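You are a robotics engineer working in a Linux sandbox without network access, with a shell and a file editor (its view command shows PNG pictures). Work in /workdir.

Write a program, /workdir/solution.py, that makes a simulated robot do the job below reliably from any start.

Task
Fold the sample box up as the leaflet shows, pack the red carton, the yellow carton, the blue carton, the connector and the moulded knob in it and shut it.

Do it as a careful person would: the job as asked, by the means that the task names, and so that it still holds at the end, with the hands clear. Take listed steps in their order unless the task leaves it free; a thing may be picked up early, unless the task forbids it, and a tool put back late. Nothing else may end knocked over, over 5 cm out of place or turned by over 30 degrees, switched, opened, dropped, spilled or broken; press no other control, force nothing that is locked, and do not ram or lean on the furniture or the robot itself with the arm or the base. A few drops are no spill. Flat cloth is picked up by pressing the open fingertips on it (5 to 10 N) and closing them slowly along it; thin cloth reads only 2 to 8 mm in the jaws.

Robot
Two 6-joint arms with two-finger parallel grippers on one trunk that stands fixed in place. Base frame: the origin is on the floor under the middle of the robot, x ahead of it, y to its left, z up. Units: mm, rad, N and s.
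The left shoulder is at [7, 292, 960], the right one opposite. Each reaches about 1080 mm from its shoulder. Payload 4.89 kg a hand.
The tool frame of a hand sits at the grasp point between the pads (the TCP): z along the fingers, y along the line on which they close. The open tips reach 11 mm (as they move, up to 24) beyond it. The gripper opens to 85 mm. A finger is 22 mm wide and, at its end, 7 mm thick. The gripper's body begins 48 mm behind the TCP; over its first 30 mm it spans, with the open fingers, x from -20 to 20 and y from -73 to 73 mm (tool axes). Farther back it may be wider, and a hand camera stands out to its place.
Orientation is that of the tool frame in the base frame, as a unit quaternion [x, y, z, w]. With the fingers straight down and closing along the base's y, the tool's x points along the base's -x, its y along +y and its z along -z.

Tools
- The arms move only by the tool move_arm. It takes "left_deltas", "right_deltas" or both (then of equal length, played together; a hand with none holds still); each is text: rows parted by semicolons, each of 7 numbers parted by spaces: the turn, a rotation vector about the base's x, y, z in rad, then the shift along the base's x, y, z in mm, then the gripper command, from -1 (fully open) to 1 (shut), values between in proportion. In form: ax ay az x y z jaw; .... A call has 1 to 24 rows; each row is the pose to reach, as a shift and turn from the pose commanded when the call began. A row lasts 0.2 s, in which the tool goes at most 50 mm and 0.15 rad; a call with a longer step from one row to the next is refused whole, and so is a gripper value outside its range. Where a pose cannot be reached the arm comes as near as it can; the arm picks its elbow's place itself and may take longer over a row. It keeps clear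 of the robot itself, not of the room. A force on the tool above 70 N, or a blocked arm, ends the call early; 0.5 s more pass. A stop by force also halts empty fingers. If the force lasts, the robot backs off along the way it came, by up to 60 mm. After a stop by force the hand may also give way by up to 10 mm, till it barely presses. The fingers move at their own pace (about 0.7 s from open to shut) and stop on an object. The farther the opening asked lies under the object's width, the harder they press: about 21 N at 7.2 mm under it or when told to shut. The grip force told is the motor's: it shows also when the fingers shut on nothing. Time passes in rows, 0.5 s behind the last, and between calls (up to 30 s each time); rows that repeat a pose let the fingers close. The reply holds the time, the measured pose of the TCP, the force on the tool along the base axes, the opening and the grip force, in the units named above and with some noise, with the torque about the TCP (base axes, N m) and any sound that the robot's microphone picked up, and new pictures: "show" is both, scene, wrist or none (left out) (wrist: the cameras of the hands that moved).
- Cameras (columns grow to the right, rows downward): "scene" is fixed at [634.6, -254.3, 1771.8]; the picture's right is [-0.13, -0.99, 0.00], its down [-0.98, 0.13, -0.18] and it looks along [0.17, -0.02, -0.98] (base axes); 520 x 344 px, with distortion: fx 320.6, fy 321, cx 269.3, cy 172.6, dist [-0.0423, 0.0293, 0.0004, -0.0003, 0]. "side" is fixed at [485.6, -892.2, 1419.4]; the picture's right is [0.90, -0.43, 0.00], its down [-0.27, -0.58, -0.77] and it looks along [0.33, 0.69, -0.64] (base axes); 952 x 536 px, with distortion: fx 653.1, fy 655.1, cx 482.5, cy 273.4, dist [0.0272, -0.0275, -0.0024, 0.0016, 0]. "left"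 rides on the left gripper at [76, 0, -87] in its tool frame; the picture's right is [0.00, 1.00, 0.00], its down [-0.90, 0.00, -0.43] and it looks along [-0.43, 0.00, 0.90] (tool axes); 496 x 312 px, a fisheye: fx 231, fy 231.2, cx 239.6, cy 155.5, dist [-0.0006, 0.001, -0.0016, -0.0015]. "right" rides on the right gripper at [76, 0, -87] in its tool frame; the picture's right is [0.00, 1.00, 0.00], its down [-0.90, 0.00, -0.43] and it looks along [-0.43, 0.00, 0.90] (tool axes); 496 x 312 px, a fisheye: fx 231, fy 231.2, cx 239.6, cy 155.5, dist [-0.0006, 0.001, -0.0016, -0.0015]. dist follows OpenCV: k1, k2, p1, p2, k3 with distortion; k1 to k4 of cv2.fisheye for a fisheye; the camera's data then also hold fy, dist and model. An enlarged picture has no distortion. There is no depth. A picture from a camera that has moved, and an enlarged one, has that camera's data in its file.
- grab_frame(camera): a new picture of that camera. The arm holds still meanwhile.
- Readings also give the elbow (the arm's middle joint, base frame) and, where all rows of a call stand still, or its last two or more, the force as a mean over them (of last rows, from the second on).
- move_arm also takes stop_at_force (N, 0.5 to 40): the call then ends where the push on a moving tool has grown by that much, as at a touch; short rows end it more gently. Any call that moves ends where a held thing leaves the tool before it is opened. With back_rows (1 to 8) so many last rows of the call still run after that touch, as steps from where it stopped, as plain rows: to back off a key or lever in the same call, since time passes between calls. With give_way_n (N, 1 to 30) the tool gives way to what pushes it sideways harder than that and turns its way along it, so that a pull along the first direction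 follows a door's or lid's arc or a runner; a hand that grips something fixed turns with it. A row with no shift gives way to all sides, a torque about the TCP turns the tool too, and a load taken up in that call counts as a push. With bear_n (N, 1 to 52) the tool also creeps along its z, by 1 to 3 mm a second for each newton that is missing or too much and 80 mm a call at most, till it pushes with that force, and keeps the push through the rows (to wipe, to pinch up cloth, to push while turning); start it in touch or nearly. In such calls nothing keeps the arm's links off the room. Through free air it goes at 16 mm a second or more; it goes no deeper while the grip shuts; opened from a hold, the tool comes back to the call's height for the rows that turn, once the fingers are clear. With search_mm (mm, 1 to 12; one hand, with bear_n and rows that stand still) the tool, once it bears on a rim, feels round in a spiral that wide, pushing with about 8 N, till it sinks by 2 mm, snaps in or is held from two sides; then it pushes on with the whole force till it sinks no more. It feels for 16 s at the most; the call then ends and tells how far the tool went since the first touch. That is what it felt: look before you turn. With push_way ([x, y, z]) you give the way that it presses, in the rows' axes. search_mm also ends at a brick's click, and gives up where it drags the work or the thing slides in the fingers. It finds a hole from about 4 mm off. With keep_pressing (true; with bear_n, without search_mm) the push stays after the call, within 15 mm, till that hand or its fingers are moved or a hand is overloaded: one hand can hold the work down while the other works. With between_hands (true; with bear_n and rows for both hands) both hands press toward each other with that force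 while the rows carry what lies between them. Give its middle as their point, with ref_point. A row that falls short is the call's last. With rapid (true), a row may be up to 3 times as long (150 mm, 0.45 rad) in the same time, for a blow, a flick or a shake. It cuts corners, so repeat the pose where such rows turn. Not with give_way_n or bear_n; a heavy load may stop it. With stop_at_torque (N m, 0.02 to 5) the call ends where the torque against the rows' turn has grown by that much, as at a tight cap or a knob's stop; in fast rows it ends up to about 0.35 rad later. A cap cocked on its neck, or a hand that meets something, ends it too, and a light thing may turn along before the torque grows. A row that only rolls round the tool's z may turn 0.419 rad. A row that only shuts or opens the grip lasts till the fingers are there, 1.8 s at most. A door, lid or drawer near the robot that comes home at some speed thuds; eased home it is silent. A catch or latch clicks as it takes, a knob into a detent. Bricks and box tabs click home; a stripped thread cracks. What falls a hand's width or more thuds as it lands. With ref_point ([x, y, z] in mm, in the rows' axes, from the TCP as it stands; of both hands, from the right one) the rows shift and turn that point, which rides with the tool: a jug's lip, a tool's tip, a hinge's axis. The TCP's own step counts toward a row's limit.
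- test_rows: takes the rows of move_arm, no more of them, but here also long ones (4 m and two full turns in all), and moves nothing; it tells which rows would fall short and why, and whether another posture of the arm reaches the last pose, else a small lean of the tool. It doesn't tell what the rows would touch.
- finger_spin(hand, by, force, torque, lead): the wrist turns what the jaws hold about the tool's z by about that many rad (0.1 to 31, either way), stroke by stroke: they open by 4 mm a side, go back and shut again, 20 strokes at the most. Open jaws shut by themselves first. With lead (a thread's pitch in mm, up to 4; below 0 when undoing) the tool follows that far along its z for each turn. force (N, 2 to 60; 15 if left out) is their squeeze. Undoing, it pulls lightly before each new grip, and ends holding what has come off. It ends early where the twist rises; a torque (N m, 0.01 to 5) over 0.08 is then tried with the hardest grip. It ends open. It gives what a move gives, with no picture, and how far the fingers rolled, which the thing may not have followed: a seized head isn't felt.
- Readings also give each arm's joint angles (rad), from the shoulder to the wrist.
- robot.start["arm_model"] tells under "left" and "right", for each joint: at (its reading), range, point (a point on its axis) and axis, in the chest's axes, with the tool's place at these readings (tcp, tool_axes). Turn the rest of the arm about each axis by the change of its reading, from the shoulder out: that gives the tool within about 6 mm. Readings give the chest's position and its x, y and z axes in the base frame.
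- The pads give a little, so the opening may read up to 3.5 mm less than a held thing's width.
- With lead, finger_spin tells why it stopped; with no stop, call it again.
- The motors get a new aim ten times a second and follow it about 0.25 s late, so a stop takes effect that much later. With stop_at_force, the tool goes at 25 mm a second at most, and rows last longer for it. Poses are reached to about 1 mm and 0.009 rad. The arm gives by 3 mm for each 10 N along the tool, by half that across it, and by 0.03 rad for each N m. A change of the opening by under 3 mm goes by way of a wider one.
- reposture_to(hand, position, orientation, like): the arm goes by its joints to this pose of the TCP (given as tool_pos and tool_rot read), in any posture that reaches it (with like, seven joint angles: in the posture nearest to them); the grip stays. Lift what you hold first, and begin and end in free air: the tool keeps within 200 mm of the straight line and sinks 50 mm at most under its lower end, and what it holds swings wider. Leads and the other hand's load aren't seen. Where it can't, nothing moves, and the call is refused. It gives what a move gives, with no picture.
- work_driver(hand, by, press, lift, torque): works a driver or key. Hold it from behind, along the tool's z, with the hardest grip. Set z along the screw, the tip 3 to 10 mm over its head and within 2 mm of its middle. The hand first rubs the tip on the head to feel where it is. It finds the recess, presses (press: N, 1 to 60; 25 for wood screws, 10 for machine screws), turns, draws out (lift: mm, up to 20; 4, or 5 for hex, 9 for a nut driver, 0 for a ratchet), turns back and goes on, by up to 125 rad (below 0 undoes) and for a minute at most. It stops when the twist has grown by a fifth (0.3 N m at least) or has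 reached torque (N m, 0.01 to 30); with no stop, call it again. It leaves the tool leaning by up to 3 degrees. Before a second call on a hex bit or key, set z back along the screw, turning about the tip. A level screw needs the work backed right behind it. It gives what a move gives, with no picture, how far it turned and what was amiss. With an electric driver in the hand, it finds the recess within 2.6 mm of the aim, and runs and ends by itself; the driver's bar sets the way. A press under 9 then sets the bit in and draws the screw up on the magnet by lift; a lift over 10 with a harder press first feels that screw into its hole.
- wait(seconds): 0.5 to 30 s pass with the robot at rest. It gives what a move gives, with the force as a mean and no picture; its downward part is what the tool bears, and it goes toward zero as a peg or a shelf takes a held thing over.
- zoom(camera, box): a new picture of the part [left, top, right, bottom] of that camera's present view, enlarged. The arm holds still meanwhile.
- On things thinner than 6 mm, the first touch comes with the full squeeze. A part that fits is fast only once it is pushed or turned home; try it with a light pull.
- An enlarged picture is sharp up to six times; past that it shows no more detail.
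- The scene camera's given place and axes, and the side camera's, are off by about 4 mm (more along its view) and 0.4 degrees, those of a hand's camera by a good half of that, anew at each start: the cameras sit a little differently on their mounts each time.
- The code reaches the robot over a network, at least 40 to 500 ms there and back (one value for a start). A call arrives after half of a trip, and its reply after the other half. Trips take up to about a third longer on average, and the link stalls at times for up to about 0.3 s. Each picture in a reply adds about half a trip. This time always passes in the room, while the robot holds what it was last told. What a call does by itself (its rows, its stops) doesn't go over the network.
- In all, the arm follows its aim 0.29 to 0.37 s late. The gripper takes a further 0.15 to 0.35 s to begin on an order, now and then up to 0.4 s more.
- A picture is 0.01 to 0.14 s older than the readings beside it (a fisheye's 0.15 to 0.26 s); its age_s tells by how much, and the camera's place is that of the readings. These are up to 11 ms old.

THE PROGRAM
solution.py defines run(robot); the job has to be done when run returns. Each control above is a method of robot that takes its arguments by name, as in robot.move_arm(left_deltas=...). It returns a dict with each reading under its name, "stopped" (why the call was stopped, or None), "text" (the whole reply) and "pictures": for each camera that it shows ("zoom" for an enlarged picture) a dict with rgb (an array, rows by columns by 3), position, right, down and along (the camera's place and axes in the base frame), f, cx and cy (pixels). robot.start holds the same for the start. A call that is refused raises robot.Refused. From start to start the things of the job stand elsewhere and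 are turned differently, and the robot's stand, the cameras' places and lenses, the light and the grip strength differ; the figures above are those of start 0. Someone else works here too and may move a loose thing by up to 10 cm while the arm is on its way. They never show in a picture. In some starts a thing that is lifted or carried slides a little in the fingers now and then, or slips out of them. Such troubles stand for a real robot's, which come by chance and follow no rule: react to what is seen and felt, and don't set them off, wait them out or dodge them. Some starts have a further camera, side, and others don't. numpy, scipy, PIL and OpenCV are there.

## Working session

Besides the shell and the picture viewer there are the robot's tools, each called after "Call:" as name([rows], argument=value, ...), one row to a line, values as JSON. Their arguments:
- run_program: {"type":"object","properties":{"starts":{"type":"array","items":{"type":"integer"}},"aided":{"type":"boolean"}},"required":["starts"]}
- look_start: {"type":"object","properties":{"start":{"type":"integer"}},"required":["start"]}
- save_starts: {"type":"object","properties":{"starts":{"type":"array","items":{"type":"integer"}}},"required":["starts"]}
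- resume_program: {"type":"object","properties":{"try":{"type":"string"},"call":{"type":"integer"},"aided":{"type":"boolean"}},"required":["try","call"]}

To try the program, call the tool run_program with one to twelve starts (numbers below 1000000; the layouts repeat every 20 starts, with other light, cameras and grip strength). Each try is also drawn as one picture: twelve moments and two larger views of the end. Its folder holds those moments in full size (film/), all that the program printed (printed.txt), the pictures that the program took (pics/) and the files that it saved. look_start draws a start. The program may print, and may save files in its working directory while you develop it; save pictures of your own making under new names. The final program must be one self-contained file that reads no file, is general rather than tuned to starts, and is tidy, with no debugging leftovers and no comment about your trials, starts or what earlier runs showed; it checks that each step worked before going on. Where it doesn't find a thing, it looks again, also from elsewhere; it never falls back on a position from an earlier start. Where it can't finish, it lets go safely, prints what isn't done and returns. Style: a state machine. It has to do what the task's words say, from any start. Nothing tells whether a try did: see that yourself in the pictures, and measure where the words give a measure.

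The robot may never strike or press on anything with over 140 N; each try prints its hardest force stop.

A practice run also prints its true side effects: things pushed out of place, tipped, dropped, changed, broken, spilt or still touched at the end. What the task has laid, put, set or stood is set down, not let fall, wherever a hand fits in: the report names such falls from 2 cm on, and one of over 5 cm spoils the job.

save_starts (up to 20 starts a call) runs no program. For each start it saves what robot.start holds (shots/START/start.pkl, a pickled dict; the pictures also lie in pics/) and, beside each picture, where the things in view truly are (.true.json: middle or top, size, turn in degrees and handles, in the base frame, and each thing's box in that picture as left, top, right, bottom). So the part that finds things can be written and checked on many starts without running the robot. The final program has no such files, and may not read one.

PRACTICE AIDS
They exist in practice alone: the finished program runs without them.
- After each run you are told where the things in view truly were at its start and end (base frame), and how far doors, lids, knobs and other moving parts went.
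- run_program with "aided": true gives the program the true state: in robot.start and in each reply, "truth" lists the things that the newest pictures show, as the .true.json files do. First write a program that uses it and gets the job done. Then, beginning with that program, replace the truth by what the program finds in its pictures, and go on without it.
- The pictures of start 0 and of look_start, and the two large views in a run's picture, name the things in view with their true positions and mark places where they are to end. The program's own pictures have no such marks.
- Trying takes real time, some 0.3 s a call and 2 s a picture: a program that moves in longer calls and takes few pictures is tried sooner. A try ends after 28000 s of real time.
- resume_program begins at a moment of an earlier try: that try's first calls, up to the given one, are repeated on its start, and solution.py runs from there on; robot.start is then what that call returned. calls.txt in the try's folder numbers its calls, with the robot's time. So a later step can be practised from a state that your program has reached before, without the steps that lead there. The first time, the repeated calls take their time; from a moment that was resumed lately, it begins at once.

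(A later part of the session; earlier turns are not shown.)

```bash
cd /workdir && sh='s/  */ /g; s/q6 [-0-9]*//g; s/Ls89 Rs89 LF89 RF89//; s/fw89 wt89 iw89//'; head -32 runs/045_start222/log.txt | sed "$sh" | cut -c1-230; echo ...; awk '/---- call .* shut/{p=1} p' runs/045_start222/log.txt | sed "$sh" | cut -c1-200 | head -60
```

```text
## ---- call 116 t334 back_wall
117 move t 335.5 l p[514.7 391.6 899.7] F[-0.3 -0.2 -0.1] w0.0  r p[666.2 238.2 898.9] F[-0.2 0.2 -0.3] w0.1  | 
## 117 look v1 q0.76 at [673.5 397.5 739.7] 134.7 | seen  LB80 RB80  tk53 Lw91 Rw87 cpu0.2
118 move t 340.5 l p[717.1 439. 802.2] F[-0.3 -0.1 0.9] w26.1  r p[ 390. -127.1 1020.9] F[-0.2 0.2 -0.8] w0.1  | 
## 118 guard v2 gain -2438 ok true shift 
119 move t 343.5 l p[716.6 440.6 762.6] F[ 0.1 0. -0.2] w9.4  | 
120 move t 345.6 l p[692.2 384.5 762.2] F[0.2 0.5 1.2] w9.4  | 
121 move t 347.9 l p[691.5 383.7 762. ] F[ 0.1 0.1 -0.5] w26.7  | 
122 move t 349.0 l p[691.1 381.5 844. ] F[0.1 0.6 0.1] w26.7  | 
## ---- call 122 t349 back_wall
123 move t 353.8 l p[451.8 383.2 906.4] F[-0.3 0. 0.5] w0.1  r p[602.9 224. 898.9] F[0.1 0.3 0.3] w0.1  | 
## 123 look v3 q0.75 at [635.6 361.7 739.7] 112.1 | seen  LB80 RB80  tk53 Lw91 Rw87 cpu0.2
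124 move t 358.8 l p[634.4 383.6 790.3] F[-1.4 0. -0.9] w0.1  r p[539.8 198.2 800.2] F[ 0.9 -0.4 0.5] w0.1  | 
## 124 guard v4 gain -2057 ok true shift 
125 move t 360.1 l p[633.3 383.2 751.7] F[ 0.3 -0.2 0.2] w0.1  | 
126 move t 362.0 l p[633.1 383.2 745.5] F[-8.6 -3.7 36.3] w0.1  | 
127 move t 363.7 r p[536.2 256.5 696. ] F[-0.2 -0.3 -0.3] w0.1  | 
128 move t 367.2 r p[586.7 274.4 795.3] F[-11.9 -14.5 3.4] w0.1  | 
129 wait t 370.8 l p[639.8 387.8 745.3] F[ 8. 7.2 36.4] w0.1  r p[587.7 274.6 795.5] F[ -9.3 -13.2 2.9] w0.1  | 
130 move t 372.3 r p[582.1 178. 833.1] F[-0.4 0. 0.3] w0.1  | 
131 move t 374.0 l p[633.4 383.3 909.3] F[ 0.7 0.1 -0.2] w0.1  r p[579.7 179.3 928.5] F[ 0.3 -0.6 0. ] w0.1  | 
## ---- call 131 t374 back_wall
132 move t 378.5 l p[479.4 391.3 928.7] F[-0.1 -0.1 -0.5] w0.1  r p[628.3 235.4 931.7] F[ 0. -0.1 -0.5] w0.1  | 
## 132 look v5 q0.80 at [641.5 364.1 739.7] 116.9 | seen  LB80 RB80  bw17 lid33 tk55 Lw91 Rw87 cpu0.5
133 move t 383.8 l p[695.8 391.9 800.8] F[-0.3 0.4 -0.2] w26.3  r p[ 394.2 -127.7 1020.7] F[-0.3 1.5 -0.4] w0.1  | 
## 133 guard v6 gain -1975 ok true shift 
134 move t 386.4 l p[695.8 391.5 764.5] F[ 0.1 -0.6 -0.4] w9.8  | 
135 move t 387.6 l p[691.2 381.2 765. ] F[-0.3 0.8 0.2] w9.8  | 
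136 move t 390.2 l p[690.9 381.5 764.7] F[-0.2 0.3 -0.6] w26.4  | 
137 move t 391.7 l p[692.4 382.4 920.9] F[ 0.4 -0.6 0.2] w26.4  | 
## ---- call 137 t392 back_wall
138 move t 396.4 l p[476.2 389.1 917.8] F[-0.6 -0.1 0.1] w0.0  r p[630.2 235. 916.8] F[-0.6 -0.1 0.6] w0.1  | 
...
## ---- call 229 t652 shut
230 move t 656.8 l p[502.8 386.4 935.2] F[ 0.2 -0.3 -0.2] w0.2  r p[656. 237.8 934.6] F[ 0.7 0.3 -0.5] w0.1  | 
## 230 look v64 q0.78 at [644. 364.4 739.7] 121.1 | seen  LB80 RB80  bw23 lid37 tk55 Lw92 Rw88 cpu0.2
231 move t 661.8 l p[698.2 399.9 799.7] F[-0.9 0.4 -0.1] w26.2  r p[ 387.4 -129.5 1021.9] F[0.3 1. 0.3] w0.1  | 
## 231 guard v65 gain -1607 ok true shift 
232 move t 664.4 l p[694.6 394.1 765.6] F[-0.1 0.1 0.3] w9.4  | 
233 move t 665.9 l p[696.3 343.1 765.6] F[ 0.3 0.2 -1. ] w9.4  | 
234 move t 668.2 l p[696.3 343.3 765.6] F[-0.9 -0.4 0.3] w26.1  | 
235 move t 669.7 l p[695.4 341.1 932.7] F[-0.1 0.7 0.4] w26.1  | 
## ---- call 235 t670 shut
236 move t 674.4 l p[488.7 374.6 937.1] F[-0.3 -0.4 0.3] w0.0  r p[641.2 220.1 932. ] F[ 1. -0.4 -0.5] w0.1  | 
## 236 look v66 q0.73 at [637.8 332.2 739.7] 101.2 | seen  LB80 RB80  bw24 lid35 tk55 Lw92 Rw88 cpu0.2
237 move t 678.3 l p[490. 305. 934.7] F[ 0.2 -0.8 -0.2] w60.5  r p[705.3 295. 800.3] F[-0.5 -0.3 -0.1] w30.1  | 
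## 237 guard v67 gain -1386 ok true shift 
238 move t 680.2 r p[705. 295.9 770.6] F[ 1. -0.3 0.5] w9.4  | 
239 move t 683.7 l p[648.5 334.6 859.1] F[ 0. -0.2 1.6] w50.2  | 
240 move t 686.0 r p[733.3 208.5 822.6] F[ 1. -0.7 0.7] w20.5  | 
241 move t 690.2 l p[670.3 339.3 815.6] F[-0.7 0.1 0.5] w61.7  r p[568.3 116.8 795.8] F[ 0.3 -0.8 -0.6] w70.1  | 
242 move t 692.3 r p[564.5 298.5 769.7] F[-0.8 0.6 0.7] w70.1  | 
243 move t 694.0 l p[666.8 337.4 811.7] F[-0.9 -0.1 1.1] w55.0  | 
244 move t 695.3 l p[665.4 337.6 810.3] F[-0.4 0.9 0.2] w42.5  | 
245 move t 697.2 l p[664.2 337. 811.3] F[-1.3 0.7 0. ] w36.5  | 
246 move t 699.1 l p[663.5 336.8 810.8] F[ 0.8 -0.1 0.9] w30.2  | 
247 move t 700.6 l p[666.7 337. 800.8] F[ 1.1 -0.3 1.2] w30.2  | 
248 move t 702.6 l p[667.3 337.5 793.6] F[1.1 0.9 2.3] w33.1  | 
249 move t 703.9 l p[666.9 337.2 793.7] F[-1.9 1.9 12.1] w41.1  | 
250 move t 706.5 l p[674. 338.9 785.5] F[-2.4 -0.8 5. ] w54.7  | 
251 wait t 710.0 l p[674.2 339. 785.4] F[-0.8 -0.9 3.9] w54.7  r p[564.8 298.2 769.8] F[-0.2 -0.3 -0.5] w70.1  | 
252 move t 712.6 l p[643.6 493.6 907.6] F[-0.7 0.4 -0.4] w51.8  | 
253 move t 714.5 r p[567.4 112.9 866. ] F[ 0.1 -0.5 -0.3] w70.1  | 
254 wait t 719.0 l p[643.7 493.5 907.5] F[0.4 0.2 0.5] w51.8  r p[567.5 112.8 866.1] F[-0.4 -0.5 -0.3] w70.1  | 
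## ---- call 254 t719 shut
255 move t 723.6 l p[532.2 381.2 900. ] F[ 0.6 -0.4 0.5] w0.0  r p[688.2 229.5 899.1] F[0.4 0.2 0.9] w0.0  | 
## 255 look v68 q0.49 at [635.3 344. 739.7] 99.4 | seen  LB80 RB80  bw73 lid37 tk93 Lw92 Rw88 cpu0.6
256 move t 727.5 l p[598. 337. 935.1] F[-1. 0.4 0.2] w60.4  r p[701.7 305.3 798.4] F[ 1.4 -0.4 -1.3] w29.9  | 
## 256 guard v69 gain 96 MOVED true shift 
## SETBACK Setback('the box seems to have moved') [1636, 1464, 965]
257 move t 729.1 r p[707.3 273.7 831.3] F[-0.5 -0.8 0. ] w29.9  | 
258 move t 730.4 l p[598.4 336.9 937. ] F[-0.2 0.3 0.3] w60.4  r p[707. 271.3 935.7] F[-0.1 -0.3 -0.7] w29.9  | 
## ---- call 258 t730 shut
259 move t 733.7 l p[526.3 394.3 936.5] F[-0.8 -0.6 0. ] w0.1  r p[679.5 243.1 936.7] F[ 0.3 0. -0.8] w0.1  | 
## 259 look v70 q0.52 at [636.1 344.6 739.7] 99.2 | seen  LB82 RB80  bw73 lid36 tk93 Lw92 Rw88 cpu0.2
260 move t 737.3 l p[597.9 337.9 937.2] F[ 0.1 -0.9 -0.1] w60.4  r p[703.2 304.1 801.4] F[-0.6 -0.1 -0.5] w30.4  | 
## 260 guard v71 gain -116 ok true shift 
261 move t 739.3 r p[703.4 305.6 770.3] F[-0.5 1. 1. ] w0.1  | 
## SETBACK Setback('the front wall is not in the jaws') [1636, 1467]
262 move t 740.8 r p[703.3 305.9 770.1] F[-0.2 0.4 0.3] w52.9  | 
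263 move t 742.1 r p[707.5 276. 803.1] F[ 0.6 0.3 -0.4] w52.9  | 
264 move t 743.6 l p[597.8 337.8 937.3] F[ 0.6 -0.1 -0.2] w60.4  r p[709. 274.8 936.3] F[0.1 0. 0.9] w52.9  | 
## ---- call 264 t744 shut
265 move t 746.9 l p[523.9 391.4 936.1] F[-0.9 -0.4 0.7] w0.0  r p[677.3 239.6 936.9] F[0.7 0.1 0.1] w0.0  | 
## 265 look v72 q0.47 at [646.3 340.8 739.7] 102.7 | seen  LB82 RB81  bw72 lid36 tk93 Lw92 Rw88 cpu0.2
266 move t 750.6 l p[606.2 332.1 939.5] F[-0.3 0.1 -0.3] w59.9  r p[716.6 304.5 799.3] F[-0.1 0.1 0.1] w29.5  | 
## 266 guard v73 gain 49 MOVED true shift 
## SETBACK Setback('the box seems to have moved') [1636, 1464, 965]
267 move t 752.1 r p[723.1 274.4 832.3] F[ 0.1 -0.2 -0.1] w29.5  | 
268 move t 753.4 l p[606.1 332.2 939.6] F[0.2 1. 0.7] w59.9  r p[720.2 272.8 937.9] F[-1. 0. -0.4] w29.5  | 
## ---- call 268 t753 shut
269 move t 756.7 l p[537.8 390.5 936. ] F[-0.1 -0.4 -0.2] w0.1  r p[690.5 238.3 939.2] F[ 0.9 0.6 -0.7] w0.1  | 
## 269 look v74 q0.50 at [646.1 339.7 739.7] 102.8 | seen  LB82 RB82  bw74 lid33 tk93 Lw92 Rw88 cpu0.2
```

View /workdir/runs/045_start222/film.png

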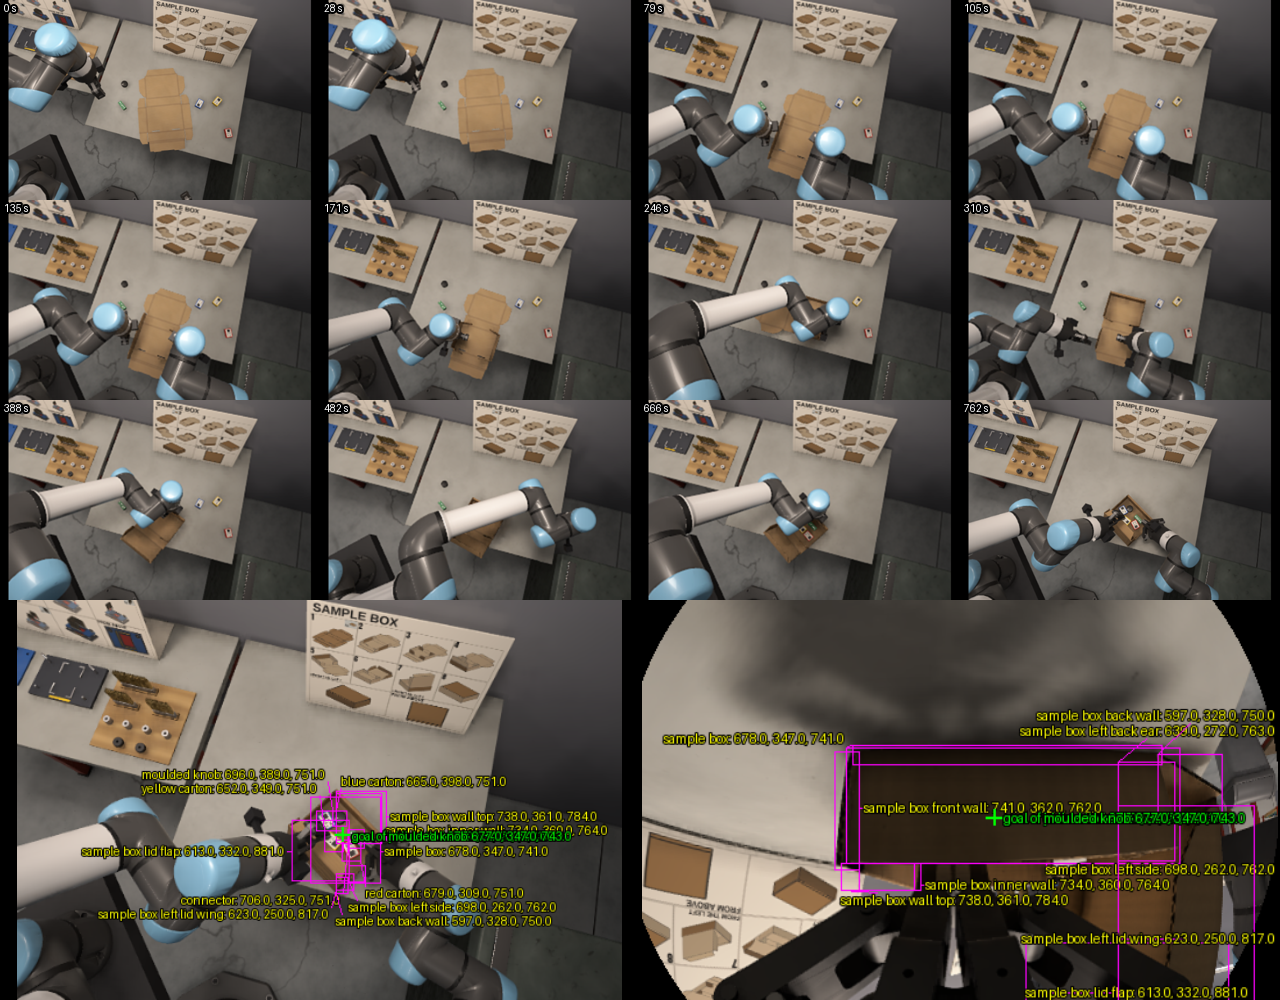

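```bash
cd /workdir && sh='s/  */ /g; s/q6 [-0-9]*//g; s/Ls.*iw[0-9]*//'; for d in runs/044_start20{0,1,3} runs/042_start{8,11}; do awk '/---- call .* back_wall/{p=1} /---- call .* pack/{p=0} p' $d/log.txt | sed "$sh" | cut -c1-200 | tail -11 | grep -v guard; echo; done; sed -n 30,48p runs/045_start222/log.txt | sed "$sh" | cut -c1-200; for d in runs/044_start2{0,1}*; do grep -h 'look.*bw' $d/log.txt | head -1 | grep -o 'bw.*Lw'; done | tr '\n' ' '
```

```text
124 move t 355.2 r p[ 708.1 -219.9 750. ] F[ 0.7 -0.2 0.1] w0.2  | 
125 move t 357.2 r p[ 708.2 -219.9 745.6] F[-11.9 -2.8 37.6] w0.2  | 
126 move t 359.9 l p[ 573.8 -136.7 696.6] F[-1.9 -0.2 0.3] w0.0  | 
127 move t 363.5 l p[ 629. -137.4 795.1] F[-2.4 -1.2 -0.3] w0.0  | 
128 wait t 367.0 l p[ 629.2 -137.3 795.3] F[-1.2 0.6 0.2] w0.0  r p[ 709.3 -219.6 745.6] F[-6. 1.1 36. ] w0.2  | 
129 move t 369.5 l p[580.1 -48. 834.6] F[-0.3 0.1 0.5] w0.0  | 
130 move t 372.2 l p[580.4 -46.8 932.4] F[0.1 0.4 0. ] w0.0  r p[ 706.6 -220.5 908.7] F[-0.5 -0.3 0.5] w0.2  | 
## ---- call 130 t372 back_wall
131 move t 376.2 l p[605.7 -92. 929.1] F[0.1 0.2 0.2] w0.0  r p[ 607. -306.8 931.2] F[ 0.4 -0.3 0.3] w0.2  | 
## 131 look v42 q0.72 at [ 704.2 -199.6 739.8] 89.3 | seen  bw41 tk41 Lw92 Rw86 cpu0.4

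123 move t 404.3 r p[ 707.3 -197. 749.8] F[0.5 0.3 0.5] w0.0  | 
124 move t 406.6 r p[ 707.8 -197. 745.6] F[-12.1 0.2 37.7] w0.0  | 
125 move t 409.6 l p[ 570.6 -116.7 696.7] F[-1.3 1.4 0. ] w0.1  | 
126 move t 413.5 l p[ 627.6 -117.3 794.8] F[-1.6 0. -0.6] w0.1  | 
127 wait t 417.4 l p[ 627.7 -117.1 794.9] F[-1. 0.2 -0.6] w0.1  r p[ 709.6 -197.1 745.5] F[-6.8 0.7 38.3] w0.0  | 
128 move t 419.3 l p[578.2 -27.5 835. ] F[-0.4 0.1 -0.3] w0.1  | 
129 move t 422.3 l p[576.7 -27.2 929.7] F[ 0.2 -0.7 0. ] w0.1  r p[ 706.8 -196.5 909.9] F[ 0.3 -0.1 -0.5] w0.0  | 
## ---- call 129 t422 back_wall
130 move t 426.6 l p[608.5 -69.6 930.7] F[-1.3 0.1 0.2] w0.1  r p[ 606.5 -284.7 930.2] F[0.6 0.2 0.6] w0.0  | 
## 130 look v42 q0.76 at [ 704.9 -177.3 739.5] 90.0 | seen  bw39 lid3 tk43 Lw91 Rw90 cpu0.5

128 move t 351.5 r p[ 707. -196. 749.5] F[0.4 0.3 0.7] w0.0  | 
129 move t 353.3 r p[ 707.5 -196. 745.4] F[-11.8 0.4 37.2] w0.0  | 
130 move t 355.0 l p[ 570.6 -117.7 695.3] F[-0.1 0.1 0.8] w0.3  | 
131 move t 358.5 l p[ 627.6 -117.9 794.4] F[-2.6 0.6 -1. ] w0.3  | 
132 wait t 362.0 l p[ 627.9 -117.8 794.5] F[-1. -0.4 0.1] w0.3  r p[ 709.8 -196.2 745.7] F[-4.8 0.7 35.7] w0.0  | 
133 move t 363.5 l p[578.6 -27.7 835.1] F[0.3 1. 0.4] w0.3  | 
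134 move t 365.1 l p[578.5 -26.4 929.6] F[ 0.3 -0.4 0.5] w0.3  r p[ 707.6 -198.4 908.8] F[0.2 0.6 1.1] w0.0  | 
## ---- call 134 t365 back_wall
135 move t 369.0 l p[602.2 -71.5 928.2] F[-0.4 -0.4 0.4] w0.3  r p[ 601.2 -282.7 928.5] F[-0.8 0.8 -0.3] w0.0  | 
## 135 look v44 q0.80 at [ 703.9 -177. 739.6] 89.4 | seen  bw37 lid9 tk34 Lw92 Rw89 cpu0.4

141 move t 412.3 r p[ 709.8 -191.7 748.5] F[0.2 0.4 0.4] w0.0  |  tk45 Lw87 Rw91
142 move t 414.4 r p[ 709.8 -191.5 745.7] F[-12. -0.4 38. ] w0.0  |  tk45 Lw87 Rw91
143 move t 417.2 l p[ 570.3 -109.5 696.2] F[-0.5 0.4 0.2] w0.0  |  tk45 Lw87 Rw91
144 move t 420.8 l p[ 626.9 -109.2 795. ] F[-1.9 0.7 0. ] w0.0  |  tk45 Lw87 Rw91
145 wait t 424.5 l p[ 627.1 -109.3 795.1] F[-2.1 0.3 0.4] w0.0  r p[ 712.5 -191.5 745.5] F[-4.7 0.3 36.1] w0.0  |  tk45 Lw87 Rw91
146 move t 426.2 l p[579.4 -19.7 835. ] F[-0.3 0.3 -1.4] w0.0  |  tk45 Lw87 Rw91
147 move t 428.1 l p[578.6 -19.1 931.3] F[-0.4 0.3 0.4] w0.0  r p[ 708.6 -190.5 908.8] F[-0.5 -0.4 0.6] w0.0  |  tk45 Lw87 Rw91
## ---- call 147 t428 back_wall
148 move t 433.1 l p[607.3 -64. 929.3] F[-0.1 0. 0.2] w0.0  r p[ 607.7 -279.9 930.9] F[0.1 0.4 0.2] w0.0  |  bw37 lid12 tk45 Lw87 Rw91
## 148 look v53 q0.76 err [-1.3 -1.6] -0.8 z739.8 | seen  bw37 lid12 tk45 Lw87 Rw91 cpu0.4

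144 move t 413.9 r p[ 705.3 -194.2 748.5] F[ 0.8 0.1 -0.6] w0.1  |  tk63 Lw93 Rw90
145 move t 415.9 r p[ 705.5 -194.4 745.4] F[-11.1 -0.1 37.6] w0.1  |  tk63 Lw93 Rw90
146 move t 418.6 l p[ 569. -116.7 695.9] F[-0.2 0. 0.3] w0.1  |  tk63 Lw93 Rw90
147 move t 422.1 l p[ 623.3 -115.2 796.6] F[-2. 0.7 -2. ] w0.1  |  tk63 Lw93 Rw90
148 wait t 425.7 l p[ 623.3 -115.4 796.9] F[-0.8 0.5 0.3] w0.1  r p[ 706.8 -194.3 745.6] F[-5.7 -0.6 36.7] w0.1  |  tk63 Lw93 Rw90
149 move t 427.3 l p[574.1 -24.4 836.2] F[-0.3 -0.2 -0.2] w0.1  |  tk63 Lw93 Rw90
150 move t 430.0 l p[572. -24.4 930.5] F[0.7 0. 0.5] w0.1  r p[ 703.8 -194.3 911.5] F[-0.2 -0.6 0.3] w0.1  |  tk63 Lw93 Rw90
## ---- call 150 t430 back_wall
151 move t 433.9 l p[605.9 -68.5 929.3] F[ 0.2 -0.6 -0.2] w0.1  r p[ 605.1 -283.4 925.1] F[-0.8 0.4 0.4] w0.1  |  bw40 tk63 Lw93 Rw90
## 151 look v55 q0.76 err [ 1. -0.3] 0.3 z739.7 | seen  bw40 tk63 Lw93 Rw90 cpu0.5

137 move t 391.7 l p[692.4 382.4 920.9] F[ 0.4 -0.6 0.2] w26.4  | 
## ---- call 137 t392 back_wall
138 move t 396.4 l p[476.2 389.1 917.8] F[-0.6 -0.1 0.1] w0.0  r p[630.2 235. 916.8] F[-0.6 -0.1 0.6] w0.1  | 
## 138 look v7 q0.77 at [635.2 359.5 739.7] 111.7 | seen  bw17 lid33 tk55 Lw91 Rw87 cpu0.3
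139 move t 401.7 l p[635.7 377.6 794. ] F[-0.7 0.2 -0.4] w0.0  r p[535.6 196.8 802.5] F[ 0.8 -0.5 0. ] w0.1  | 
## 139 guard v8 gain -1598 ok true shift 
140 move t 403.2 l p[630.8 381. 749.3] F[-0.1 -0.1 1.3] w0.0  | 
141 move t 405.2 l p[631.2 381.6 745.7] F[-8.9 -4.7 37.4] w0.0  | 
142 move t 407.7 r p[531.7 253.2 753.7] F[-0.1 -0.2 0.1] w0.1  | 
143 move t 411.2 r p[599.1 273.1 800.4] F[-14.2 -21.8 8.3] w0.1  | 
144 wait t 414.7 l p[638.2 390.7 745.5] F[13. 16.7 37.9] w0.0  r p[600.2 273.3 800.3] F[-11. -21.4 7.6] w0.1  | 
145 move t 417.1 r p[588.1 178. 836.7] F[-0.1 0. 0.3] w0.1  | 
146 move t 418.9 l p[630.1 381.7 929.8] F[ 1.1 -0.5 0.1] w0.0  r p[586.6 178.3 953.8] F[ 0.2 -0.4 -0.1] w0.1  | 
## ---- call 146 t419 back_wall
147 move t 423.4 l p[509.6 400.7 954.8] F[ 0.3 0.3 -0.5] w0.0  r p[658.2 247.6 953.5] F[ 0.2 -0.3 0.2] w0.1  | 
## 147 look v9 q0.77 at [642.1 363.6 739.7] 120.5 | seen  bw20 lid35 tk54 Lw91 Rw87 cpu0.5
148 move t 428.7 l p[692.6 392.6 802.2] F[ 0.5 -0.5 -0.1] w26.0  r p[ 392.3 -130.6 1018.3] F[-0.3 -0.9 0. ] w0.1  | 
## 148 guard v10 gain -1889 ok true shift 
149 move t 431.7 l p[693.6 395.8 764.1] F[-0.2 -0.9 0.3] w9.8  | 
bw41 tk41 Lw bw39 lid3 tk43 Lw bw37 lid9 tk34 Lw bw40 tk39 Lw bw40 tk40 Lw bw41 tk39 Lw bw41 tk41 Lw bw39 tk41 Lw bw40 lid4 tk57 Lw bw41 tk37 Lw 
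```

```bash
cd /workdir && ls && wc -l src/*.py
```

```text
b.sh
bx.sh
dev
lg.sh
mk.sh
pics
runs
shots
solution.py
src
src_041
src_042
src_044
start0
summ.py
  696 src/job.py
  110 src/model.py
  265 src/motion.py
  114 src/paths.py
  343 src/vision.py
 1528 total
```

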